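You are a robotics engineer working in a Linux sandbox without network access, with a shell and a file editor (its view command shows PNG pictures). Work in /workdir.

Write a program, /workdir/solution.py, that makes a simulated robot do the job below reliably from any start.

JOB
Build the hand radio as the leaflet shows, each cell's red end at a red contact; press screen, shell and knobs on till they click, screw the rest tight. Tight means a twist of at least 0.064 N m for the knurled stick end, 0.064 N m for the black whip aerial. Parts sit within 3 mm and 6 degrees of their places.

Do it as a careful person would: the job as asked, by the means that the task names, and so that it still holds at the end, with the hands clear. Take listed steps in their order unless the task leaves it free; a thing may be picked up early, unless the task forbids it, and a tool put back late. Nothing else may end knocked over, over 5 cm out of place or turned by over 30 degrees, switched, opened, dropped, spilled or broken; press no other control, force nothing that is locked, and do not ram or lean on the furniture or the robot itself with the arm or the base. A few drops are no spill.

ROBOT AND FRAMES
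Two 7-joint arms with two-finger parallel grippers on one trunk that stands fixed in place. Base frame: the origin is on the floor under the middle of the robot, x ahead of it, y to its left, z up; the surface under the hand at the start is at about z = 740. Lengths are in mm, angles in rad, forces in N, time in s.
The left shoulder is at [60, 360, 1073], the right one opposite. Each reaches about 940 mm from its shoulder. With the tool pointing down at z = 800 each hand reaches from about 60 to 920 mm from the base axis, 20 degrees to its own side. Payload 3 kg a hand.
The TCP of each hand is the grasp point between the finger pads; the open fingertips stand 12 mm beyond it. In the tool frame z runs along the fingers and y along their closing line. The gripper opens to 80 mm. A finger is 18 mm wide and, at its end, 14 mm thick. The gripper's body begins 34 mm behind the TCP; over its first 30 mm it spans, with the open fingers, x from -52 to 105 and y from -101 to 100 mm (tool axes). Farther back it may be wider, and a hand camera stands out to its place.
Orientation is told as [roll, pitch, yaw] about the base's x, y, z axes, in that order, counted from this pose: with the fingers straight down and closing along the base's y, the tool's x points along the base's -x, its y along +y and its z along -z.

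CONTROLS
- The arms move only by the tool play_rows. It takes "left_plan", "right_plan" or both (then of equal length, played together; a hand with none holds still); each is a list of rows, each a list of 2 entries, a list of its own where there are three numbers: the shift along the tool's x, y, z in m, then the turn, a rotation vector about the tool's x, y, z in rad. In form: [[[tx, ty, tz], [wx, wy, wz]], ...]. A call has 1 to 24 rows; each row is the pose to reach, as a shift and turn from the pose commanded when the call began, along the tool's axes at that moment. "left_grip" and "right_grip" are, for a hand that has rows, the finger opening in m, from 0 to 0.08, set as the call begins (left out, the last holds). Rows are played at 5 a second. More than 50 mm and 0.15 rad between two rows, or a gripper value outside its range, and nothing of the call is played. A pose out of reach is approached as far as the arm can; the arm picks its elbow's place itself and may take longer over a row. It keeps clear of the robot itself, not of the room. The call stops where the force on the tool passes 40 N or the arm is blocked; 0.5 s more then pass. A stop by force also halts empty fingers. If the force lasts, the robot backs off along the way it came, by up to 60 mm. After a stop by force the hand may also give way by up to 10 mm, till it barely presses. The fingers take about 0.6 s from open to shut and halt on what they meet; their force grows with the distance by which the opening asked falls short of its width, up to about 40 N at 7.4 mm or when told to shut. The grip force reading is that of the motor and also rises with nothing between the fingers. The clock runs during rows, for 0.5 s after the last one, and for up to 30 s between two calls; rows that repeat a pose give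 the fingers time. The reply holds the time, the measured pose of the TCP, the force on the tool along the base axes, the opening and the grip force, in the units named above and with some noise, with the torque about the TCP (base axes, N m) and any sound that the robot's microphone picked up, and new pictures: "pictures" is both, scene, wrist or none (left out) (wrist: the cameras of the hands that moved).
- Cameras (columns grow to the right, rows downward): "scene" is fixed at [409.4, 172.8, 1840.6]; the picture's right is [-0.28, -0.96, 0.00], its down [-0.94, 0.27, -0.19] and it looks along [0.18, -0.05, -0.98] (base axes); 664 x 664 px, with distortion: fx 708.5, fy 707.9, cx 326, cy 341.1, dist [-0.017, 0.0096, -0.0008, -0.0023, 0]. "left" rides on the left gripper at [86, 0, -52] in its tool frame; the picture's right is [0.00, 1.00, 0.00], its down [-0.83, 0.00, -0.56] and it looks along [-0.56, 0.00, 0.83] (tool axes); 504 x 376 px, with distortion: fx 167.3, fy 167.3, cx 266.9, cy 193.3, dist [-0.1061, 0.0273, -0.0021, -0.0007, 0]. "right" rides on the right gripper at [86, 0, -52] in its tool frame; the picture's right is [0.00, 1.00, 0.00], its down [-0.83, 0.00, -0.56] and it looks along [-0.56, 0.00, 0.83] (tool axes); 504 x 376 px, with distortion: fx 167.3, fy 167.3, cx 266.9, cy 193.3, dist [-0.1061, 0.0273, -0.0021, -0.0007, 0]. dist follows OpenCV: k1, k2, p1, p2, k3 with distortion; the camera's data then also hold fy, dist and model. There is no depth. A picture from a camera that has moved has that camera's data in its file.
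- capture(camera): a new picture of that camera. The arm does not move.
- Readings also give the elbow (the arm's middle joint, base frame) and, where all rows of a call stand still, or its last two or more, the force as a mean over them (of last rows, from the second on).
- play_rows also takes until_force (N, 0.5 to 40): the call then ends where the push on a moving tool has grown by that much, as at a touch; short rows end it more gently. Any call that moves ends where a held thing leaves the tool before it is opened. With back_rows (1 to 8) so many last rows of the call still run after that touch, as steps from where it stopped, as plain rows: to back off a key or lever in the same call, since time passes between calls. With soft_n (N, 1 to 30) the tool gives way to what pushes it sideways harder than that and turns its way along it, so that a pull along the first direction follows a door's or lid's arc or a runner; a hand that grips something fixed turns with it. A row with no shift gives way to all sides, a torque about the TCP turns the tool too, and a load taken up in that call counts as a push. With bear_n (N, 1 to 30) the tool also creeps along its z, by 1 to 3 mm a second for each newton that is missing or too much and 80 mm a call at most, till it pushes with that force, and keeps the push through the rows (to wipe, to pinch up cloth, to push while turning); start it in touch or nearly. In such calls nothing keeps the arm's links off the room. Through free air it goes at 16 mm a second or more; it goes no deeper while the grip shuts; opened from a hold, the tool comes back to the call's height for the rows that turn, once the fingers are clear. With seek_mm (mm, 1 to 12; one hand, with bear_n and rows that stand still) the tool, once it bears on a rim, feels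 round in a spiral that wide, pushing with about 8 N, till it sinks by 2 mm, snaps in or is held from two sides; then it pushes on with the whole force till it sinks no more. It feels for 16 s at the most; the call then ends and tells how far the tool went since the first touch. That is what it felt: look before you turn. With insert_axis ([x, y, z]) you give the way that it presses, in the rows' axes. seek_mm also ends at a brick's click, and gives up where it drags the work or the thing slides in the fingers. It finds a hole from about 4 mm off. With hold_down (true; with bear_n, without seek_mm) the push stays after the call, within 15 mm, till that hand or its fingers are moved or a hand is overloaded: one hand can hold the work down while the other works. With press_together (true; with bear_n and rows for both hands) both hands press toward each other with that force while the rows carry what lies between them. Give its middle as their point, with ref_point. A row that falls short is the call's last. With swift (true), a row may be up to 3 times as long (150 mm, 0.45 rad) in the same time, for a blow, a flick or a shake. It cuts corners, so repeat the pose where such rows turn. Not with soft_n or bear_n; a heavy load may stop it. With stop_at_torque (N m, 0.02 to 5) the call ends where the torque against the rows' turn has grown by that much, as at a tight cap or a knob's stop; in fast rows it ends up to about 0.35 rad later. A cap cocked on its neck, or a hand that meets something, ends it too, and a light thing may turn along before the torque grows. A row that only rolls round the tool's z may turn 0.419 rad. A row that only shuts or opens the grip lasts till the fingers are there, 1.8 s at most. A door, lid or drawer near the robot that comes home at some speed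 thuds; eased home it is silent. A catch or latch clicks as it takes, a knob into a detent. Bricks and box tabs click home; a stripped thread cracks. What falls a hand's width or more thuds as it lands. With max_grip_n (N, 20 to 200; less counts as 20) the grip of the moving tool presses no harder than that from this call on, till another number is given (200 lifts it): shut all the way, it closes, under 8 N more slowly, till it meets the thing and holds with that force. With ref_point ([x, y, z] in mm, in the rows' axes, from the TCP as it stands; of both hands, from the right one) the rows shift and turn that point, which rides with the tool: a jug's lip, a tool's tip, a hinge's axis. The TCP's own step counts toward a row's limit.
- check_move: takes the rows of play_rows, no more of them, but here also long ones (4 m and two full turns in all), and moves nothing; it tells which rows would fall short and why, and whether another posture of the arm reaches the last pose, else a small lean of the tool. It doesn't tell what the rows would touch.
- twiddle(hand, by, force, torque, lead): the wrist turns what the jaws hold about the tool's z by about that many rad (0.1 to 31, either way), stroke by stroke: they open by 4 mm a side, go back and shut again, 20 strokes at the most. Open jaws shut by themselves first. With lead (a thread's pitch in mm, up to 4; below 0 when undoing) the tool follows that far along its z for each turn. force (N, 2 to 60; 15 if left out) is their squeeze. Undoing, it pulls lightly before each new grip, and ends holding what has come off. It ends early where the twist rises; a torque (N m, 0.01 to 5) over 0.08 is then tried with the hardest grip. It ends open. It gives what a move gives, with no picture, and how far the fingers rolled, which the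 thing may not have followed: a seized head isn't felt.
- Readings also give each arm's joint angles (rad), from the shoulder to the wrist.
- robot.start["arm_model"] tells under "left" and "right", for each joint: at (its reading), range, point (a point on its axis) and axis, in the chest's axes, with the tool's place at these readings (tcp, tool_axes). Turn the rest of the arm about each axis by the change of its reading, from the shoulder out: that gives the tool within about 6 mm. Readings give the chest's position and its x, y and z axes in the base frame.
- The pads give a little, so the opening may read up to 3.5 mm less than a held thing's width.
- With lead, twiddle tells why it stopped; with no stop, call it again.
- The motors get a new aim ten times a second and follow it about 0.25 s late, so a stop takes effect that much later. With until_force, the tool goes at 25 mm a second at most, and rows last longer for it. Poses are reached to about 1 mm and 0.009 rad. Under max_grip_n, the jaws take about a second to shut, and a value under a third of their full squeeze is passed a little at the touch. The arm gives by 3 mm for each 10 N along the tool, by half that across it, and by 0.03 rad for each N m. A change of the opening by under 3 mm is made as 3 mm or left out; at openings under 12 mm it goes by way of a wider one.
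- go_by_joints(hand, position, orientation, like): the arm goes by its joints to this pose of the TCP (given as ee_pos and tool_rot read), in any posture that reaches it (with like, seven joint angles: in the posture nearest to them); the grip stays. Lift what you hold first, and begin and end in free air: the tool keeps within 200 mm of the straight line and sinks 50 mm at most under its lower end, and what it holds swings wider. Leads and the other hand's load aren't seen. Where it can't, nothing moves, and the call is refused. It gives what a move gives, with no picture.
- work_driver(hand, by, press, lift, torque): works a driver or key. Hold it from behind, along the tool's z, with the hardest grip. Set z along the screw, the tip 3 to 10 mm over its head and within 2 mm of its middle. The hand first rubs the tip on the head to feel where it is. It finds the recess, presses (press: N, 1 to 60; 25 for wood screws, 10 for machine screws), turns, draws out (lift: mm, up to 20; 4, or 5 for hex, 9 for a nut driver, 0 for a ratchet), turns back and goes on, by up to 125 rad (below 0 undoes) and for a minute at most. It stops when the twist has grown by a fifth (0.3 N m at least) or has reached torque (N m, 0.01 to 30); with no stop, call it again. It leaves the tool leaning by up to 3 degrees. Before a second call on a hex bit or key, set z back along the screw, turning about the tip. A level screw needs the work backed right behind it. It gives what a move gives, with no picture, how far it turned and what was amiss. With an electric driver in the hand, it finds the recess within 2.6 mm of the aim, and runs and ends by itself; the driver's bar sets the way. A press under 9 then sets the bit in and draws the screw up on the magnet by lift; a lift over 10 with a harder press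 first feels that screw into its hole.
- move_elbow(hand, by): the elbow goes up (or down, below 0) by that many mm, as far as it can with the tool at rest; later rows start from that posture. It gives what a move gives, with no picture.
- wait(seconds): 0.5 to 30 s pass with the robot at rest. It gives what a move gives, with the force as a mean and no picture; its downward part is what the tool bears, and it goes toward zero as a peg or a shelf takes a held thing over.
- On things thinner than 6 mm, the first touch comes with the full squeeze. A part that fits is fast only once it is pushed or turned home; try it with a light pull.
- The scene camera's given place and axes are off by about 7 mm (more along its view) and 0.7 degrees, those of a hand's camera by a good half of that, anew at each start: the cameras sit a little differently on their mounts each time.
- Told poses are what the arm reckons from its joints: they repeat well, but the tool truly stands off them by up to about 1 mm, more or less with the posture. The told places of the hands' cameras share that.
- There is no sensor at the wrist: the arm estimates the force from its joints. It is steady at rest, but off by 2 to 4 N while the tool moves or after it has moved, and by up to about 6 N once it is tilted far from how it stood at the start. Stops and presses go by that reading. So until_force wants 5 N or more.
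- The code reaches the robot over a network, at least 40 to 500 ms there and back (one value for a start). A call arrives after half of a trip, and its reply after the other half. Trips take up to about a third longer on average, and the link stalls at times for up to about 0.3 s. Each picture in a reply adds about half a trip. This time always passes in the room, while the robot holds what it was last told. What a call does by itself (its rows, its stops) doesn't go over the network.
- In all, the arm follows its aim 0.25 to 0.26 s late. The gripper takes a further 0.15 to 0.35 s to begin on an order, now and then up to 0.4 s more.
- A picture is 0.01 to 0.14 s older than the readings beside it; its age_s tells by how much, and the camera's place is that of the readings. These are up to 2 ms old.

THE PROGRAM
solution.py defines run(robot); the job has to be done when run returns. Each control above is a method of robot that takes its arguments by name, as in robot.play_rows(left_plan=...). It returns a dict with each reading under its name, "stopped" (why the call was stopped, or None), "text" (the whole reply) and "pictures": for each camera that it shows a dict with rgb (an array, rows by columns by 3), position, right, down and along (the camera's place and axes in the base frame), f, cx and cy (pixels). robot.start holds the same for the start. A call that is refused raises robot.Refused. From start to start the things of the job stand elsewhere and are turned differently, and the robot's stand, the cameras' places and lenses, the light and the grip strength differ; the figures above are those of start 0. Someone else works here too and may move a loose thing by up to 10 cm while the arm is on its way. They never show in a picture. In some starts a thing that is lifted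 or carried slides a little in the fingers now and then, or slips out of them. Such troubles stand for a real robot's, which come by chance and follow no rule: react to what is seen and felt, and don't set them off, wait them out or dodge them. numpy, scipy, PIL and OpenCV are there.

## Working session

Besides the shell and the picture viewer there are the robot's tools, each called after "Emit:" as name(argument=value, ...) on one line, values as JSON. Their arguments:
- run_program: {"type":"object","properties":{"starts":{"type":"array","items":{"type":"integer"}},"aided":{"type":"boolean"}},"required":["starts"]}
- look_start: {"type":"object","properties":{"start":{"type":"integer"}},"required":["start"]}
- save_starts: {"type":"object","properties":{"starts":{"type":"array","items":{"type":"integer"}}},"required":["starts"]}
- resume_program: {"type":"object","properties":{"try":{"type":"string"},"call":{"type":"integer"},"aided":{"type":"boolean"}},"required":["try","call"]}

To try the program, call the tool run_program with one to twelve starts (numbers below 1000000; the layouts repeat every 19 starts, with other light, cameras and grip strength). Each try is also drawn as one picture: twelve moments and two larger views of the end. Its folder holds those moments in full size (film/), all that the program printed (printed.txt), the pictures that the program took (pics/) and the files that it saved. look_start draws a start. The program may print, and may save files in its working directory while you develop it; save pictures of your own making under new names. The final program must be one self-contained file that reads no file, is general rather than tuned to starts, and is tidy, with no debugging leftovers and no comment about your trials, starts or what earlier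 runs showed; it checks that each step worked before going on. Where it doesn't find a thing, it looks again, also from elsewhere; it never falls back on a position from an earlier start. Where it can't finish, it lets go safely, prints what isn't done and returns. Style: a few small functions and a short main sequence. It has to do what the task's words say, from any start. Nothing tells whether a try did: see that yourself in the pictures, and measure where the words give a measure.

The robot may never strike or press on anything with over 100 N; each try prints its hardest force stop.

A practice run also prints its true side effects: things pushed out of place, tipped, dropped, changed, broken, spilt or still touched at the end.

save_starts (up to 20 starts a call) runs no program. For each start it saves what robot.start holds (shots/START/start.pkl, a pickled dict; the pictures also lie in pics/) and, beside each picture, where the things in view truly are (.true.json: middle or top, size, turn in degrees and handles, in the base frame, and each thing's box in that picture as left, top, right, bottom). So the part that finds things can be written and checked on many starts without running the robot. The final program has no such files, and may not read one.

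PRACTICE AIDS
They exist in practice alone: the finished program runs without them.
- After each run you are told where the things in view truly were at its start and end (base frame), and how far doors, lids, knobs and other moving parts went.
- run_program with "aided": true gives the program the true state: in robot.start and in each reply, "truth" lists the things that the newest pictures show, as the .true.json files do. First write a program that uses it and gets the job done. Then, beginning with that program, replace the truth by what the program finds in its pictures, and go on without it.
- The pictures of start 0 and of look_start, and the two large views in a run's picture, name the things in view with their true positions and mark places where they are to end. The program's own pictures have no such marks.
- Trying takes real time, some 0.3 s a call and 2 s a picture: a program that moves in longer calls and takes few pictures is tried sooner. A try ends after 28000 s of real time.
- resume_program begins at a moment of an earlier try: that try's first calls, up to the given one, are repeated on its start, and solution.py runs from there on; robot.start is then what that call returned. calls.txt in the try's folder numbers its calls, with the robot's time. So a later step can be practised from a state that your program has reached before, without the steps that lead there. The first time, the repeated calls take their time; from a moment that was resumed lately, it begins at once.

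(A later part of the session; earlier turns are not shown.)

View /workdir/v/a.png

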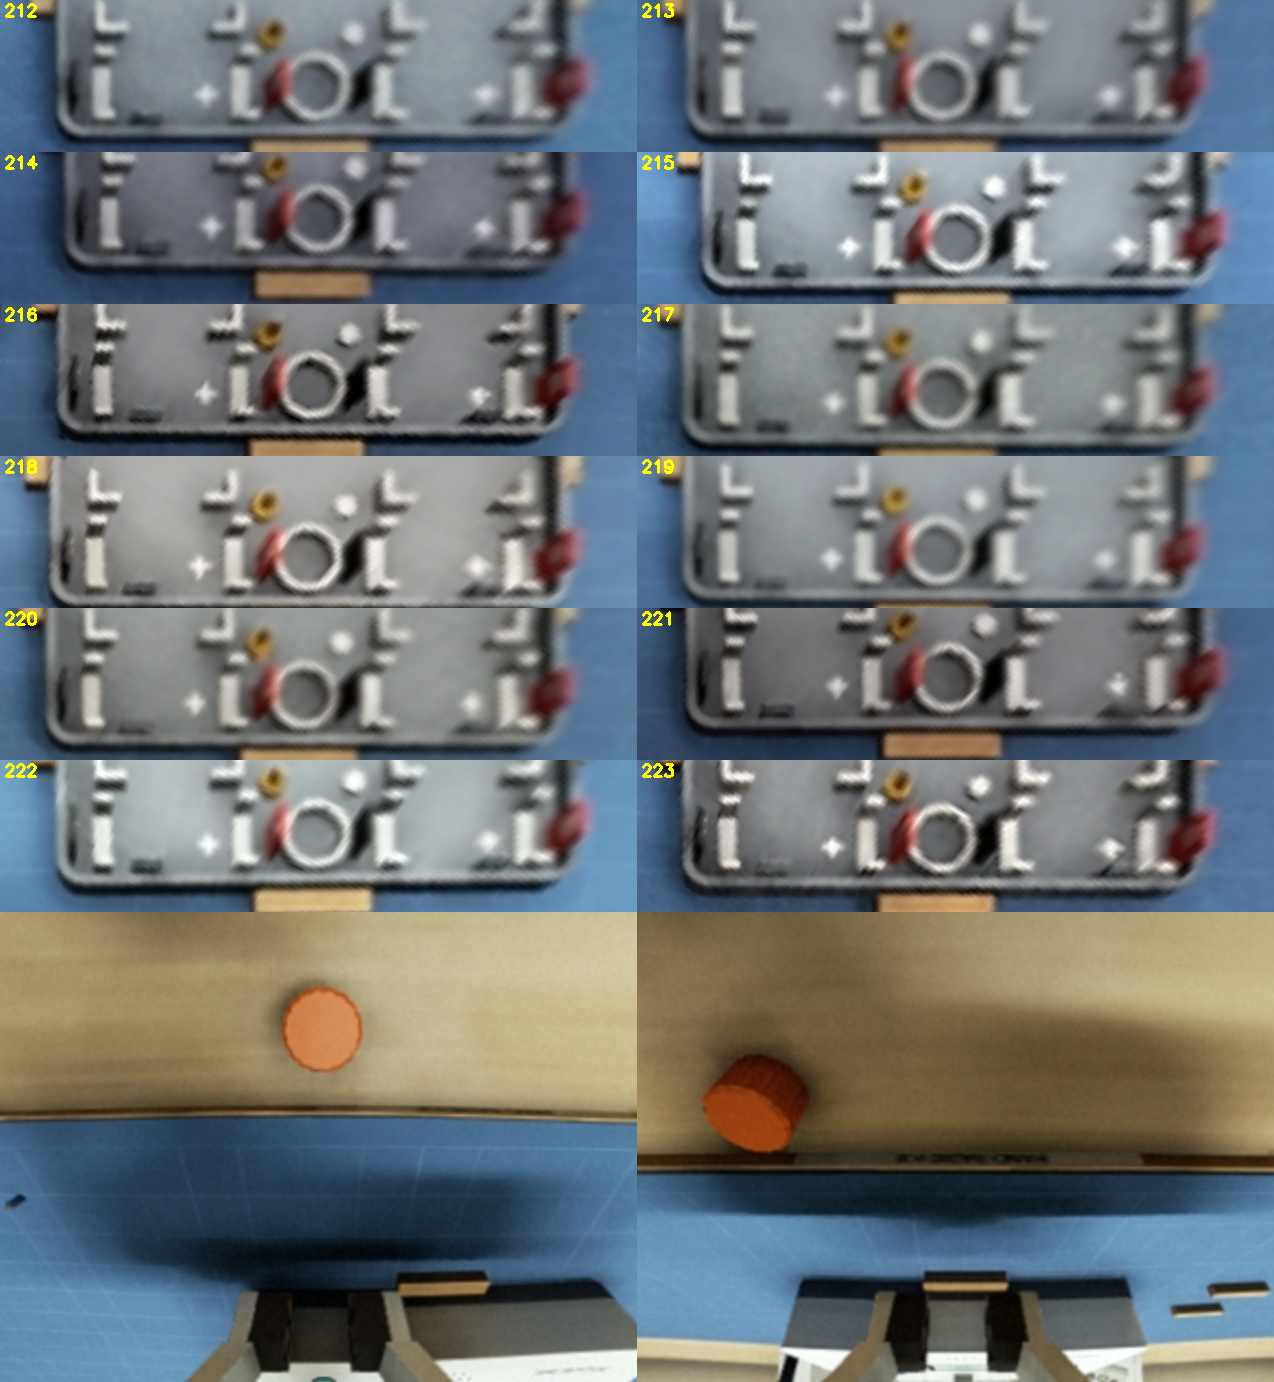

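```bash
cd /workdir && python - <<'EOF'
import glob,cv2,numpy as np
def num(f): return int(f.split('/')[-1].split('_')[0])
F=sorted(glob.glob('/workdir/runs/026_start222/pics/*.png'),key=num)
G=[f for f in F if 480<num(f)<495][:2]; print(G)
cv2.imwrite('/workdir/v/a.png',np.hstack([cv2.resize(cv2.imread(f)[40:300,90:440],(630,468)) for f in G]))
EOF
grep -n twiddle runs/026_start2*/calls.txt | awk -F: '{print $1}' | uniq -c
```

```text
['/workdir/runs/026_start222/pics/482_left.png', '/workdir/runs/026_start222/pics/484_left.png']
      8 runs/026_start212/calls.txt
      8 runs/026_start213/calls.txt
      8 runs/026_start214/calls.txt
      8 runs/026_start215/calls.txt
      7 runs/026_start216/calls.txt
      8 runs/026_start217/calls.txt
      8 runs/026_start218/calls.txt
      7 runs/026_start219/calls.txt
      7 runs/026_start220/calls.txt
      7 runs/026_start221/calls.txt
      8 runs/026_start222/calls.txt
      8 runs/026_start223/calls.txt
```

View /workdir/v/a.png

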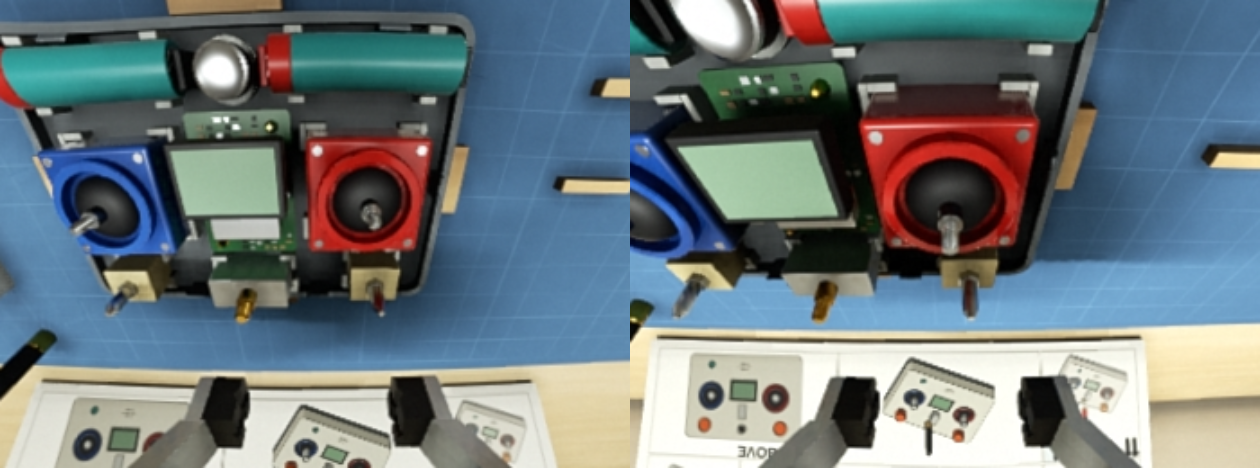

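Emit:
run_program(starts=[224,225,226,227,228,229,230,231,232,233,234,235], aided=false)

```text
start 224: the program ran to its end; ended at 1905 s after 713 calls; force stops 0; side effects: none; picture: runs/027_start224/film.png
truly, at the start (base frame, mm): round cell middle [534.0, 411.0, 754.0], turned -17.0 degrees; red stick gimbal middle [794.0, 462.0, 773.0], turned -81.0 degrees; trim pot middle [536.0, 105.0, 761.0], turned 128.0 degrees; round cell middle [640.0, 475.0, 758.0], turned 68.0 degrees; blue stick gimbal middle [715.0, 340.0, 773.0], turned -90.0 degrees; trim pot middle [505.0, 250.0, 761.0], turned 153.0 degrees; small speaker middle [814.0, 283.0, 758.0], turned 88.0 degrees; main circuit board middle [681.0, 265.0, 761.0], turned -90.0 degrees; sender module middle [736.0, 468.0, 769.0], turned -137.0 degrees; radio screen middle [904.0, 394.0, 752.0], turned 54.0 degrees; upper radio shell middle [705.0, -145.0, 769.0], turned -90.0 degrees; orange trim knob middle [545.0, -239.0, 747.0], turned -94.0 degrees; orange trim knob middle [591.0, -308.0, 750.0], turned -3.0 degrees; knurled stick end middle [581.0, 43.0, 755.0], turned 28.0 degrees; knurled stick end middle [582.0, -74.0, 755.0], turned 127.0 degrees; black whip aerial middle [805.0, -60.0, 790.0], turned -90.0 degrees
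truly, at the end (base frame, mm): red stick gimbal middle [699.0, 151.0, 778.0], turned -89.0 degrees; blue stick gimbal middle [700.0, 51.0, 778.0], turned -89.0 degrees; sender module middle [745.0, 101.0, 774.0], turned -88.0 degrees; radio screen middle [691.0, 100.0, 772.0], turned -90.0 degrees; upper radio shell middle [700.0, 101.0, 781.0], turned -89.0 degrees; orange trim knob middle [741.0, 159.0, 793.0], turned -92.0 degrees; orange trim knob middle [742.0, 43.0, 793.0], turned 71.0 degrees; knurled stick end middle [699.0, 151.0, 802.0], turned 110.0 degrees; knurled stick end middle [700.0, 51.0, 802.0], turned 64.0 degrees; black whip aerial middle [745.0, 101.0, 828.0], turned -99.0 degrees
Trying again: the cell did not go in.
The radio is built.

start 225: the program ran to its end; ended at 1945 s after 701 calls; force stops 0; side effects: none; picture: runs/027_start225/film.png
truly, at the start (base frame, mm): round cell middle [545.0, 387.0, 749.0], turned 84.0 degrees; red stick gimbal middle [877.0, 328.0, 764.0], turned 30.0 degrees; trim pot middle [524.0, 294.0, 749.0], turned 75.0 degrees; round cell middle [620.0, 364.0, 758.0], turned 178.0 degrees; blue stick gimbal middle [706.0, 427.0, 764.0], turned -117.0 degrees; trim pot middle [537.0, 186.0, 761.0], turned -137.0 degrees; small speaker middle [833.0, 13.0, 758.0], turned -113.0 degrees; main circuit board middle [681.0, 165.0, 761.0], turned -90.0 degrees; sender module middle [779.0, 365.0, 769.0], turned 134.0 degrees; radio screen middle [790.0, 240.0, 761.0], turned -90.0 degrees; upper radio shell middle [705.0, -245.0, 769.0], turned -90.0 degrees; orange trim knob middle [575.0, -73.0, 756.0], turned 176.0 degrees; orange trim knob middle [537.0, -287.0, 747.0], turned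 55.0 degrees; knurled stick end middle [521.0, -181.0, 746.0], turned -122.0 degrees; knurled stick end middle [543.0, -236.0, 746.0], turned 118.0 degrees; black whip aerial middle [805.0, -160.0, 790.0], turned -90.0 degrees
truly, at the end (base frame, mm): red stick gimbal middle [701.0, 50.0, 778.0], turned -180.0 degrees; blue stick gimbal middle [700.0, -50.0, 778.0], turned -89.0 degrees; sender module middle [746.0, 0.0, 774.0], turned 91.0 degrees; radio screen middle [692.0, 0.0, 772.0], turned -90.0 degrees; upper radio shell middle [701.0, 0.0, 781.0], turned -90.0 degrees; orange trim knob middle [743.0, 57.0, 793.0], turned -169.0 degrees; orange trim knob middle [742.0, -58.0, 793.0], turned 43.0 degrees; knurled stick end middle [701.0, 50.0, 802.0], turned 170.0 degrees; knurled stick end middle [700.0, -50.0, 802.0], turned 41.0 degrees; black whip aerial middle [746.0, 0.0, 828.0], turned -94.0 degrees
Trying again: the screen has slid in the fingers.
Trying again: the blue gimbal has slid in the fingers.
Trying again: the stick end slipped out of the fingers.
The radio is built.

start 226: the program ran to its end; ended at 2025 s after 745 calls; force stops 0; side effects: none; picture: runs/027_start226/film.png
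truly, at the start (base frame, mm): round cell middle [547.0, 165.0, 755.0], turned -5.0 degrees; red stick gimbal middle [856.0, 228.0, 770.0], turned 106.0 degrees; trim pot middle [564.0, -55.0, 770.0], turned -27.0 degrees; round cell middle [639.0, 205.0, 758.0], turned -90.0 degrees; blue stick gimbal middle [715.0, 140.0, 773.0], turned -90.0 degrees; trim pot middle [510.0, 278.0, 761.0], turned 102.0 degrees; small speaker middle [802.0, -170.0, 758.0], turned 138.0 degrees; main circuit board middle [681.0, 65.0, 761.0], turned -90.0 degrees; sender module middle [656.0, 271.0, 769.0], turned 6.0 degrees; radio screen middle [748.0, 285.0, 761.0], turned -36.0 degrees; upper radio shell middle [705.0, -345.0, 769.0], turned -90.0 degrees; orange trim knob middle [509.0, -109.0, 747.0], turned -119.0 degrees; orange trim knob middle [540.0, -277.0, 747.0], turned -108.0 degrees; knurled stick end middle [595.0, -247.0, 755.0], turned 167.0 degrees; knurled stick end middle [547.0, -373.0, 746.0], turned -84.0 degrees; black whip aerial middle [805.0, -260.0, 790.0], turned -90.0 degrees
truly, at the end (base frame, mm): red stick gimbal middle [700.0, -50.0, 778.0], turned 91.0 degrees; blue stick gimbal middle [700.0, -150.0, 778.0], turned 91.0 degrees; radio screen middle [691.0, -100.0, 772.0], turned -90.0 degrees; upper radio shell middle [700.0, -100.0, 781.0], turned -90.0 degrees; orange trim knob middle [742.0, -42.0, 793.0], turned -124.0 degrees; orange trim knob middle [742.0, -158.0, 793.0], turned -107.0 degrees; knurled stick end middle [700.0, -50.0, 802.0], turned 146.0 degrees; knurled stick end middle [700.0, -150.0, 802.0], turned 112.0 degrees; black whip aerial middle [745.0, -100.0, 828.0], turned -92.0 degrees
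Trying again: the sender slipped out of the fingers.
Trying again: the sender has slid in the fingers.
Trying again: the pot slipped out of the fingers.
Trying again: the knob is not where it was.
The radio is built.

start 227: the program ran to its end; ended at 1695 s after 559 calls; force stops 0; side effects: none; picture: runs/027_start227/film.png
truly, at the start (base frame, mm): round cell middle [537.0, 335.0, 754.0], turned -148.0 degrees; red stick gimbal middle [719.0, 433.0, 773.0], turned 124.0 degrees; trim pot middle [523.0, 147.0, 761.0], turned 160.0 degrees; round cell middle [588.0, 528.0, 749.0], turned -155.0 degrees; blue stick gimbal middle [715.0, 290.0, 773.0], turned -90.0 degrees; trim pot middle [599.0, 163.0, 770.0], turned 82.0 degrees; small speaker middle [800.0, 195.0, 758.0], turned 48.0 degrees; main circuit board middle [681.0, 215.0, 761.0], turned -90.0 degrees; sender module middle [863.0, 351.0, 760.0], turned -1.0 degrees; radio screen middle [864.0, 414.0, 752.0], turned -4.0 degrees; upper radio shell middle [705.0, -195.0, 769.0], turned -90.0 degrees; orange trim knob middle [589.0, -132.0, 756.0], turned -12.0 degrees; orange trim knob middle [614.0, -87.0, 756.0], turned 31.0 degrees; knurled stick end middle [530.0, -70.0, 746.0], turned -31.0 degrees; knurled stick end middle [496.0, -118.0, 746.0], turned -27.0 degrees; black whip aerial middle [805.0, -110.0, 790.0], turned -90.0 degrees
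truly, at the end (base frame, mm): red stick gimbal middle [701.0, 100.0, 778.0], turned 90.0 degrees; blue stick gimbal middle [701.0, 0.0, 778.0], turned -89.0 degrees; radio screen middle [692.0, 50.0, 772.0], turned -90.0 degrees; upper radio shell middle [701.0, 50.0, 781.0], turned -90.0 degrees; orange trim knob middle [743.0, -8.0, 793.0], turned 1.0 degrees; orange trim knob middle [743.0, 107.0, 793.0], turned 38.0 degrees; knurled stick end middle [701.0, 100.0, 802.0], turned 45.0 degrees; knurled stick end middle [701.0, 0.0, 802.0], turned 54.0 degrees; black whip aerial middle [746.0, 50.0, 828.0], turned -95.0 degrees
The radio is built.

start 228: the program ran to its end; ended at 3612 s after 1541 calls; force stops 0; side effects: none; picture: runs/027_start228/film.png
truly, at the start (base frame, mm): round cell middle [535.0, 378.0, 749.0], turned 106.0 degrees; red stick gimbal middle [719.0, 432.0, 773.0], turned 113.0 degrees; trim pot middle [539.0, 156.0, 761.0], turned -134.0 degrees; round cell middle [639.0, 355.0, 758.0], turned -90.0 degrees; blue stick gimbal middle [898.0, 415.0, 764.0], turned -51.0 degrees; trim pot middle [614.0, 430.0, 770.0], turned 25.0 degrees; small speaker middle [778.0, 181.0, 758.0], turned -10.0 degrees; main circuit board middle [681.0, 215.0, 761.0], turned -90.0 degrees; sender module middle [867.0, 321.0, 749.0], turned -44.0 degrees; radio screen middle [790.0, 290.0, 761.0], turned -90.0 degrees; upper radio shell middle [705.0, -195.0, 769.0], turned -90.0 degrees; orange trim knob middle [602.0, 90.0, 756.0], turned -24.0 degrees; orange trim knob middle [446.0, -63.0, 747.0], turned 19.0 degrees; knurled stick end middle [534.0, 29.0, 746.0], turned -105.0 degrees; knurled stick end middle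 [544.0, -131.0, 746.0], turned 162.0 degrees; black whip aerial middle [805.0, -110.0, 790.0], turned -90.0 degrees
truly, at the end (base frame, mm): round cell middle [656.0, 1.0, 766.0], turned -89.0 degrees; red stick gimbal middle [719.0, 432.0, 773.0], turned 113.0 degrees; trim pot middle [539.0, 156.0, 761.0], turned -134.0 degrees; round cell middle [655.0, 97.0, 766.0], turned -89.0 degrees; blue stick gimbal middle [484.0, -10.0, 764.0], turned -30.0 degrees; trim pot middle [614.0, 430.0, 770.0], turned 25.0 degrees; small speaker middle [657.0, 49.0, 763.0], turned -24.0 degrees; main circuit board middle [410.0, 74.0, 745.0], turned -89.0 degrees; sender module middle [745.0, 51.0, 774.0], turned 90.0 degrees; radio screen middle [400.0, 74.0, 754.0], turned -89.0 degrees; upper radio shell middle [705.0, -195.0, 769.0], turned -90.0 degrees; orange trim knob middle [582.0, 162.0, 756.0], turned -50.0 degrees; orange trim knob middle [446.0, -63.0, 747.0], turned 19.0 degrees; knurled stick end middle [534.0, 29.0, 746.0], turned -105.0 degrees; knurled stick end middle [544.0, -131.0, 746.0], turned 162.0 degrees; black whip aerial middle [805.0, -110.0, 790.0], turned -90.0 degrees
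Trying again: the sender has slid in the fingers.
Trying again: the screen did not go in.
Trying again: the board is not where it was.
Trying again: the board was not found.
Trying again: the board was not found.
Trying again: the board was not found.
Trying again: the board was not found.
Trying again: the board was not found.
Trying again: the board was not found.
Trying again: the board was not found.
Stopped: the board was not found.
Not fitted: board, screen, pot, pot, red gimbal, blue gimbal, upper shell, knob, knob, stick end, stick end, aerial.

start 229: the program ran to its end; ended at 2180 s after 778 calls; force stops 0; side effects: none; picture: runs/027_start229/film.png
truly, at the start (base frame, mm): round cell middle [525.0, 70.0, 749.0], turned -6.0 degrees; red stick gimbal middle [859.0, 224.0, 769.0], turned -156.0 degrees; trim pot middle [519.0, -146.0, 761.0], turned 79.0 degrees; round cell middle [639.0, 205.0, 758.0], turned -90.0 degrees; blue stick gimbal middle [675.0, 277.0, 773.0], turned 167.0 degrees; trim pot middle [509.0, 190.0, 761.0], turned 91.0 degrees; small speaker middle [639.0, 19.0, 758.0], turned -180.0 degrees; main circuit board middle [681.0, 65.0, 761.0], turned -90.0 degrees; sender module middle [854.0, 161.0, 766.0], turned -17.0 degrees; radio screen middle [726.0, 347.0, 752.0], turned 2.0 degrees; upper radio shell middle [705.0, -345.0, 769.0], turned -90.0 degrees; orange trim knob middle [541.0, -144.0, 750.0], turned -92.0 degrees; orange trim knob middle [495.0, -297.0, 747.0], turned -135.0 degrees; knurled stick end middle [538.0, -251.0, 746.0], turned -113.0 degrees; knurled stick end middle [537.0, -351.0, 746.0], turned -153.0 degrees; black whip aerial middle [805.0, -260.0, 790.0], turned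 -90.0 degrees
truly, at the end (base frame, mm): red stick gimbal middle [700.0, -49.0, 778.0], turned -179.0 degrees; blue stick gimbal middle [700.0, -149.0, 778.0], turned -180.0 degrees; sender module middle [745.0, -99.0, 774.0], turned -89.0 degrees; radio screen middle [692.0, -99.0, 772.0], turned 90.0 degrees; upper radio shell middle [700.0, -99.0, 781.0], turned -90.0 degrees; orange trim knob middle [742.0, -41.0, 793.0], turned -132.0 degrees; orange trim knob middle [743.0, -157.0, 793.0], turned -132.0 degrees; knurled stick end middle [700.0, -49.0, 802.0], turned -179.0 degrees; knurled stick end middle [700.0, -149.0, 802.0], turned 21.0 degrees; black whip aerial middle [745.0, -99.0, 828.0], turned -76.0 degrees
Trying again: the blue gimbal slipped out of the fingers.
Trying again: the knob is not under the hand.
The radio is built.

start 230: the program ran to its end; ended at 1689 s after 611 calls; force stops 1, the hardest at 40 N; side effects: none; picture: runs/027_start230/film.png
truly, at the start (base frame, mm): round cell middle [460.0, 391.0, 749.0], turned -130.0 degrees; red stick gimbal middle [665.0, 315.0, 773.0], turned -90.0 degrees; trim pot middle [434.0, 109.0, 761.0], turned 80.0 degrees; round cell middle [589.0, 305.0, 758.0], turned -90.0 degrees; blue stick gimbal middle [670.0, 380.0, 773.0], turned 94.0 degrees; trim pot middle [540.0, -23.0, 770.0], turned 43.0 degrees; small speaker middle [647.0, 118.0, 758.0], turned -110.0 degrees; main circuit board middle [631.0, 165.0, 761.0], turned -90.0 degrees; sender module middle [858.0, 291.0, 760.0], turned 149.0 degrees; radio screen middle [823.0, 333.0, 760.0], turned -167.0 degrees; upper radio shell middle [655.0, -245.0, 769.0], turned -90.0 degrees; orange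 trim knob middle [465.0, -125.0, 747.0], turned -140.0 degrees; orange trim knob middle [490.0, -392.0, 747.0], turned 56.0 degrees; knurled stick end middle [481.0, -85.0, 746.0], turned 84.0 degrees; knurled stick end middle [495.0, -271.0, 746.0], turned -86.0 degrees; black whip aerial middle [755.0, -160.0, 790.0], turned -90.0 degrees
truly, at the end (base frame, mm): red stick gimbal middle [651.0, 50.0, 778.0], turned -90.0 degrees; blue stick gimbal middle [651.0, -50.0, 778.0], turned 90.0 degrees; radio screen middle [642.0, 0.0, 772.0], turned 90.0 degrees; upper radio shell middle [651.0, 0.0, 781.0], turned -90.0 degrees; orange trim knob middle [692.0, 58.0, 793.0], turned -150.0 degrees; orange trim knob middle [693.0, -58.0, 793.0], turned 53.0 degrees; knurled stick end middle [651.0, 50.0, 802.0], turned 18.0 degrees; knurled stick end middle [651.0, -50.0, 802.0], turned -132.0 degrees; black whip aerial middle [696.0, 0.0, 828.0], turned -78.0 degrees
The radio is built.

start 231: the program ran to its end; ended at 1803 s after 651 calls; force stops 0; side effects: none; picture: runs/027_start231/film.png
truly, at the start (base frame, mm): round cell middle [501.0, 228.0, 756.0], turned -21.0 degrees; red stick gimbal middle [641.0, 281.0, 773.0], turned 55.0 degrees; trim pot middle [464.0, -89.0, 761.0], turned -160.0 degrees; round cell middle [589.0, 205.0, 758.0], turned -90.0 degrees; blue stick gimbal middle [665.0, 140.0, 773.0], turned -90.0 degrees; trim pot middle [493.0, 153.0, 761.0], turned -82.0 degrees; small speaker middle [739.0, -147.0, 758.0], turned -107.0 degrees; main circuit board middle [631.0, 65.0, 761.0], turned -90.0 degrees; sender module middle [743.0, 282.0, 769.0], turned -109.0 degrees; radio screen middle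 [740.0, 140.0, 761.0], turned -90.0 degrees; upper radio shell middle [655.0, -345.0, 769.0], turned -90.0 degrees; orange trim knob middle [476.0, -245.0, 747.0], turned -63.0 degrees; orange trim knob middle [529.0, -198.0, 756.0], turned 17.0 degrees; knurled stick end middle [527.0, -154.0, 755.0], turned 173.0 degrees; knurled stick end middle [522.0, -233.0, 755.0], turned 156.0 degrees; black whip aerial middle [755.0, -260.0, 790.0], turned -90.0 degrees
truly, at the end (base frame, mm): red stick gimbal middle [650.0, -50.0, 778.0], turned 91.0 degrees; blue stick gimbal middle [650.0, -151.0, 778.0], turned 1.0 degrees; sender module middle [695.0, -100.0, 774.0], turned -88.0 degrees; radio screen middle [641.0, -100.0, 772.0], turned -90.0 degrees; upper radio shell middle [650.0, -100.0, 781.0], turned -90.0 degrees; orange trim knob middle [692.0, -158.0, 793.0], turned -51.0 degrees; orange trim knob middle [692.0, -43.0, 793.0], turned 19.0 degrees; knurled stick end middle [650.0, -50.0, 802.0], turned 73.0 degrees; knurled stick end middle [650.0, -151.0, 802.0], turned 135.0 degrees; black whip aerial middle [695.0, -100.0, 828.0], turned -92.0 degrees
Trying again: the stick end slipped out of the fingers.
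The radio is built.

start 232: the program ran to its end; ended at 1852 s after 670 calls; force stops 0; side effects: none; picture: runs/027_start232/film.png
truly, at the start (base frame, mm): round cell middle [534.0, 282.0, 754.0], turned 3.0 degrees; red stick gimbal middle [837.0, 305.0, 773.0], turned -159.0 degrees; trim pot middle [599.0, 115.0, 770.0], turned -178.0 degrees; round cell middle [639.0, 355.0, 758.0], turned -90.0 degrees; blue stick gimbal middle [739.0, 449.0, 771.0], turned -55.0 degrees; trim pot middle [527.0, 219.0, 751.0], turned 35.0 degrees; small speaker middle [791.0, 160.0, 758.0], turned 114.0 degrees; main circuit board middle [681.0, 215.0, 761.0], turned -90.0 degrees; sender module middle [898.0, 324.0, 760.0], turned 61.0 degrees; radio screen middle [675.0, 435.0, 761.0], turned -101.0 degrees; upper radio shell middle [705.0, -195.0, 769.0], turned -90.0 degrees; orange trim knob middle [406.0, -67.0, 747.0], turned -125.0 degrees; orange trim knob middle [538.0, -74.0, 747.0], turned 54.0 degrees; knurled stick end middle [587.0, -85.0, 755.0], turned 170.0 degrees; knurled stick end middle [582.0, -141.0, 755.0], turned 118.0 degrees; black whip aerial middle [805.0, -110.0, 790.0], turned -90.0 degrees
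truly, at the end (base frame, mm): red stick gimbal middle [700.0, 100.0, 778.0], turned -89.0 degrees; blue stick gimbal middle [701.0, 0.0, 778.0], turned -89.0 degrees; radio screen middle [692.0, 49.0, 772.0], turned -90.0 degrees; upper radio shell middle [701.0, 50.0, 781.0], turned -90.0 degrees; orange trim knob middle [743.0, -8.0, 793.0], turned -121.0 degrees; orange trim knob middle [743.0, 108.0, 793.0], turned 34.0 degrees; knurled stick end middle [700.0, 100.0, 802.0], turned -139.0 degrees; knurled stick end middle [701.0, 0.0, 802.0], turned -156.0 degrees; black whip aerial middle [746.0, 50.0, 828.0], turned -82.0 degrees
The radio is built.

start 233: the program ran to its end; ended at 2420 s after 808 calls; force stops 0; side effects: none; picture: runs/027_start233/film.png
truly, at the start (base frame, mm): round cell middle [357.0, 76.0, 749.0], turned -3.0 degrees; red stick gimbal middle [807.0, 326.0, 770.0], turned 50.0 degrees; trim pot middle [466.0, -53.0, 761.0], turned 129.0 degrees; round cell middle [589.0, 255.0, 758.0], turned -90.0 degrees; blue stick gimbal middle [849.0, 217.0, 764.0], turned 110.0 degrees; trim pot middle [477.0, 65.0, 749.0], turned -118.0 degrees; small speaker middle [737.0, 134.0, 758.0], turned -44.0 degrees; main circuit board middle [631.0, 115.0, 761.0], turned -90.0 degrees; sender module middle [780.0, 209.0, 769.0], turned 146.0 degrees; radio screen middle [590.0, 374.0, 757.0], turned -75.0 degrees; upper radio shell middle [655.0, -295.0, 769.0], turned -90.0 degrees; orange trim knob middle [519.0, -70.0, 756.0], turned 134.0 degrees; orange trim knob middle [409.0, -275.0, 747.0], turned -33.0 degrees; knurled stick end middle [462.0, -241.0, 746.0], turned -58.0 degrees; knurled stick end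 middle [491.0, -404.0, 746.0], turned 74.0 degrees; black whip aerial middle [755.0, -210.0, 790.0], turned -90.0 degrees
truly, at the end (base frame, mm): red stick gimbal middle [650.0, 0.0, 778.0], turned -179.0 degrees; blue stick gimbal middle [649.0, -100.0, 778.0], turned 0.0 degrees; sender module middle [695.0, -49.0, 774.0], turned 91.0 degrees; radio screen middle [640.0, -49.0, 772.0], turned -90.0 degrees; upper radio shell middle [650.0, -50.0, 781.0], turned -90.0 degrees; orange trim knob middle [692.0, 8.0, 793.0], turned 126.0 degrees; orange trim knob middle [692.0, -108.0, 793.0], turned -19.0 degrees; knurled stick end middle [650.0, 0.0, 802.0], turned -134.0 degrees; knurled stick end middle [649.0, -100.0, 802.0], turned -50.0 degrees; black whip aerial middle [695.0, -49.0, 828.0], turned -102.0 degrees
Trying again: the cell did not pass its contacts.
Trying again: the cell slipped out of the fingers.
Trying again: the stick end slipped out of the fingers.
The radio is built.

start 234: the program ran to its end; ended at 1826 s after 672 calls; force stops 0; side effects: none; picture: runs/027_start234/film.png
truly, at the start (base frame, mm): round cell middle [535.0, 214.0, 754.0], turned -166.0 degrees; red stick gimbal middle [753.0, 319.0, 773.0], turned -122.0 degrees; trim pot middle [538.0, 297.0, 761.0], turned 109.0 degrees; round cell middle [639.0, 255.0, 758.0], turned -90.0 degrees; blue stick gimbal middle [907.0, 297.0, 764.0], turned -45.0 degrees; trim pot middle [561.0, -27.0, 770.0], turned -99.0 degrees; small speaker middle [800.0, 11.0, 758.0], turned -136.0 degrees; main circuit board middle [681.0, 115.0, 761.0], turned -90.0 degrees; sender module middle [645.0, 332.0, 769.0], turned -155.0 degrees; radio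 screen middle [863.0, 210.0, 752.0], turned -61.0 degrees; upper radio shell middle [705.0, -295.0, 769.0], turned -90.0 degrees; orange trim knob middle [596.0, -421.0, 756.0], turned 140.0 degrees; orange trim knob middle [536.0, -201.0, 747.0], turned -98.0 degrees; knurled stick end middle [566.0, -322.0, 755.0], turned -166.0 degrees; knurled stick end middle [546.0, -353.0, 746.0], turned -158.0 degrees; black whip aerial middle [805.0, -210.0, 790.0], turned -90.0 degrees
truly, at the end (base frame, mm): red stick gimbal middle [700.0, -1.0, 778.0], turned -89.0 degrees; blue stick gimbal middle [699.0, -101.0, 778.0], turned -89.0 degrees; sender module middle [745.0, -51.0, 774.0], turned -89.0 degrees; radio screen middle [691.0, -51.0, 772.0], turned 90.0 degrees; upper radio shell middle [700.0, -51.0, 781.0], turned -90.0 degrees; orange trim knob middle [741.0, -109.0, 793.0], turned 148.0 degrees; orange trim knob middle [742.0, 7.0, 793.0], turned -98.0 degrees; knurled stick end middle [700.0, -1.0, 802.0], turned -132.0 degrees; knurled stick end middle [699.0, -101.0, 802.0], turned -165.0 degrees; black whip aerial middle [745.0, -51.0, 828.0], turned -90.0 degrees
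Trying again: there is no way to take the stick end.
Trying again: the aerial has slid in the fingers.
The radio is built.

start 235: the program ran to its end; ended at 2214 s after 795 calls; force stops 0; side effects: none; picture: runs/027_start235/film.png
truly, at the start (base frame, mm): round cell middle [481.0, 355.0, 749.0], turned -64.0 degrees; red stick gimbal middle [779.0, 438.0, 773.0], turned 83.0 degrees; trim pot middle [567.0, 412.0, 770.0], turned 16.0 degrees; round cell middle [589.0, 355.0, 758.0], turned -90.0 degrees; blue stick gimbal middle [665.0, 290.0, 773.0], turned -90.0 degrees; trim pot middle [479.0, 131.0, 751.0], turned -147.0 degrees; small speaker middle [639.0, 168.0, 758.0], turned -42.0 degrees; main circuit board middle [631.0, 215.0, 761.0], turned -90.0 degrees; sender module middle [641.0, 452.0, 760.0], turned -3.0 degrees; radio screen middle [838.0, 324.0, 752.0], turned 10.0 degrees; upper radio shell middle [655.0, -195.0, 769.0], turned -90.0 degrees; orange trim knob middle [491.0, -145.0, 747.0], turned 138.0 degrees; orange trim knob middle [545.0, -77.0, 756.0], turned -136.0 degrees; knurled stick end middle [489.0, -208.0, 746.0], turned -81.0 degrees; knurled stick end middle [491.0, -251.0, 746.0], turned -147.0 degrees; black whip aerial middle [755.0, -110.0, 790.0], turned -90.0 degrees
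truly, at the end (base frame, mm): red stick gimbal middle [651.0, 100.0, 778.0], turned 91.0 degrees; blue stick gimbal middle [650.0, 0.0, 778.0], turned -91.0 degrees; sender module middle [696.0, 50.0, 774.0], turned -90.0 degrees; radio screen middle [642.0, 49.0, 772.0], turned 90.0 degrees; upper radio shell middle [651.0, 50.0, 781.0], turned -90.0 degrees; orange trim knob middle [692.0, -9.0, 793.0], turned 129.0 degrees; orange trim knob middle [693.0, 107.0, 793.0], turned -146.0 degrees; knurled stick end middle [651.0, 100.0, 802.0], turned -124.0 degrees; knurled stick end middle [650.0, 0.0, 802.0], turned -137.0 degrees; black whip aerial middle [755.0, -110.0, 790.0], turned -90.0 degrees
Trying again: the sender has slid in the fingers.
Trying again: the fingers met something beside the stick end.
Trying again: the fingers met something beside the stick end.
Trying again: the fingers met something beside the stick end.
Trying again: the fingers met something beside the stick end.
Trying again: the fingers met something beside the stick end.
Trying again: the fingers met something beside the stick end.
Trying again: the fingers met something beside the stick end.
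Stopped: the stick end is not fast yet.
Not fitted: stick end, aerial.
```

```bash
cd /workdir && sed -n '640,795p' runs/027_start235/calls.txt | awk '{printf "%s:%s:%s ", $1,$2,substr($4,1,4)}'; echo; ls runs/027_start235/pics/*.png | sed 's/.*\///; s/.png//' | sort -n | tail -75 | tr '\n' ' '; echo; cat ck.py | head -60; cat t61.py
```

```text
640:1583.8:play 641:1584.7:go_b 642:1590.4:play 643:1591.3:play 644:1592.7:go_b 645:1592.8:capt 646:1597.4:play 647:1598.3:play 648:1603.8:play 649:1604.7:play 650:1610.1:play 651:1612.5:go_b 652:1616.2:play 653:1617.1:play 654:1619.0:play 655:1619.9:play 656:1622.4:play 657:1623.3:play 658:1628.4:play 659:1629.2:play 660:1635.3:play 661:1640.7:go_b 662:1646.4:play 663:1647.2:play 664:1648.1:play 665:1650.9:play 666:1652.3:play 667:1653.2:go_b 668:1655.7:play 669:1656.6:go_b 670:1662.2:play 671:1663.1:play 672:1664.5:go_b 673:1664.6:capt 674:1669.2:play 675:1670.1:play 676:1676.9:play 677:1680.0:play 678:1680.8:play 679:1687.1:play 680:1690.0:play 681:1691.5:go_b 682:1695.2:play 683:1696.1:play 684:1698.0:play 685:1698.8:play 686:1701.4:play 687:1702.3:play 688:1707.4:play 689:1708.3:play 690:1714.5:play 691:1721.0:go_b 692:1726.6:play 693:1727.4:play 694:1728.3:play 695:1731.2:play 696:1732.5:play 697:1733.3:go_b 698:1735.8:play 699:1736.7:go_b 700:1743.1:play 701:1744.8:play 702:1746.1:go_b 703:1746.3:capt 704:1750.9:play 705:1751.8:play 706:1757.3:play 707:1758.2:play 708:1763.5:play 709:1765.9:go_b 710:1769.7:play 711:1770.5:play 712:1772.4:play 713:1773.3:play 714:1775.8:play 715:1776.7:play 716:1781.8:play 717:1782.7:play 718:1788.8:play 719:1794.9:go_b 720:1800.7:play 721:1801.7:play 722:1802.6:play 723:1805.5:play 724:1806.7:play 725:1807.6:go_b 726:1810.1:play 727:1811.0:go_b 728:1816.6:play 729:1817.5:play 730:1818.8:go_b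 731:1819.0:capt 732:1823.7:play 733:1824.6:play 734:1831.5:play 735:1834.6:play 736:1835.5:play 737:1841.8:play 738:1844.7:play 739:1846.2:go_b 740:1850.0:play 741:1850.9:play 742:1852.7:play 743:1853.6:play 744:1856.3:play 745:1857.2:play 746:1862.3:play 747:1863.2:play 748:1869.9:play 749:1875.6:go_b 750:1881.2:play 751:1882.1:play 752:1883.4:play 753:1886.0:play 754:1887.2:play 755:1888.6:play 756:1893.5:play 757:1894.4:play 758:1895.6:play 759:1897.1:play 760:1898.4:play 761:1899.3:go_b 762:1900.3:play 763:1903.7:play 764:1904.5:play 765:1906.4:play 766:1907.3:play 767:1914.3:play 768:1916.0:go_b 769:1920.5:play 770:1921.8:play 771:1924.3:play 772:1925.4:play 773:1926.7:play 774:1927.9:play 775:1930.1:play 776:1930.9:play 777:1932.2:play 778:1933.1:play 779:1936.0:play 780:1937.2:play 781:1938.1:go_b 782:1999.8:twid 783:2070.2:twid 784:2133.9:twid 785:2198.3:twid 786:2199.2:go_b 787:2200.6:play 788:2201.4:go_b 789:2202.5:play 790:2203.4:play 791:2204.5:go_b 792:2205.4:go_b 793:2207.9:play 794:2212.3:play 795:2213.8:go_b 
562_left 566_right 568_right 571_right 586_right 589_scene 591_right 593_right 595_right 597_right 602_left 611_scene 613_left 615_left 619_right 621_right 623_right 625_right 630_left 640_scene 642_left 645_left 650_right 652_right 654_right 656_right 661_left 671_scene 673_left 676_left 681_right 683_right 685_right 687_right 692_left 702_scene 704_left 706_left 710_right 712_right 714_right 716_right 721_left 730_scene 732_left 735_left 740_right 742_right 744_right 746_right 751_left 760_scene 762_left 764_left 768_right 770_right 772_right 774_right 779_left 788_scene 790_left 793_left 798_right 800_right 802_right 804_right 809_left 811_left 814_left 821_left 823_left 828_right 831_right 834_right 850_right 
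"""views of a run by call number, calibrated from its checkpoints"""
from rp import *
class Run:
    def __init__(s,run):
        s.run=run; s.P=dict(run_pictures(run)); s.told={}
        s.cks=sorted((int(f.split('/')[-1].split('_')[1]),f) for f in glob.glob(f'/workdir/runs/{run}/ck_*.pkl'))
        for n,f in s.cks:
            if ('hover' in f or 'done' in f) and n in s.P:
                side='right' if 'right' in s.P[n].split('/')[-1] else 'left'
                if side not in s.told:
                    a=devrun.load(f)['state'][0][side=='right']
                    s.told[side]=inv(a.bias@a.tool)@camera_pose(pic(s.P[n]))
        s.arms=s.state(10**9)[0]
    def state(s,n): return devrun.load([f for k,f in s.cks if k<=n][-1])['state']
    def view(s,n,opening=80):
        side='right' if 'right' in s.P[n].split('/')[-1] else 'left'; a=s.arms[side=='right']; p=pic(s.P[n]); p['raw']=p['rgb']; p['rgb']=p['rgb']*a.gains
        tool=inv(a.bias)@camera_pose(p)@inv(s.told[side]); v=View(p,tool@a.mount,tool,opening); v.n=n; return v
    def before(s,n,k): return [s.view(m,20) for m in sorted(m for m in s.P if m<=n)[-k:]]
def show(v,c,half,draw=(),n=200):
    p=v.picture; v.picture=dict(p,rgb=p['rgb'].clip(0,255).astype(np.uint8)); im=crop(v,c,half,n,draw,g=1); v.picture=p; return im
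from rq import *
import g_job,time
from g_job import *
from ck import Run
g_job.note=lambda *w: print('   ',*w)
Q=Replay('021_start205'); b=Q.bench; S=radio_seats()
def seated(b,k):
    b.parts=[Part(s.kind,b.tray@s.T,.5) for s in S[:k]]
    for p in b.parts: p.seated=True
for N,k in (((121,123),0),((209,211),1),((220,222),1),((324,326),1),((363,365),2),((450,452),2),((538,540),2)):
    seated(b,k); t=time.time(); print(N); radio_shift([Q.view(n,20) for n in N],b)
print(time.time()-t)
Q=Replay('021_start208'); b=Q.bench; seated(b,10)
print([b.covered(p) for p in b.parts])
for N in ((389,391),(391,393),(389,393)): radio_shift([Q.view(n,30) for n in N],b)
```

```bash
cd /workdir && cat > t72.py <<'EOF'
import sys,glob,cv2,numpy as np
run=sys.argv[1]; N=[int(a) for a in sys.argv[2].split(',')]; w=int(sys.argv[3]) if len(sys.argv)>3 else 4
ims=[]
for n in N:
    f=glob.glob(f'/workdir/runs/{run}/pics/{n:03d}_*.png')[0]; im=cv2.imread(f)
    im=cv2.resize(im[20:330,50:480] if 'scene' not in f else im[100:570,10:660],(430,310)); cv2.putText(im,f.split('/')[-1][:-4],(4,16),0,.55,(0,255,255),2); ims.append(im)
ims+=[np.zeros_like(ims[0])]*(-len(ims)%w)
cv2.imwrite('/workdir/v/a.png',np.vstack([np.hstack(ims[k:k+w]) for k in range(0,len(ims),w)]))
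EOF
python t72.py 027_start235 591,593,595,597,602,613,621,623,625,630,809,811,814,821,823,828,831,834,850 4
```

```text
(no output)
```

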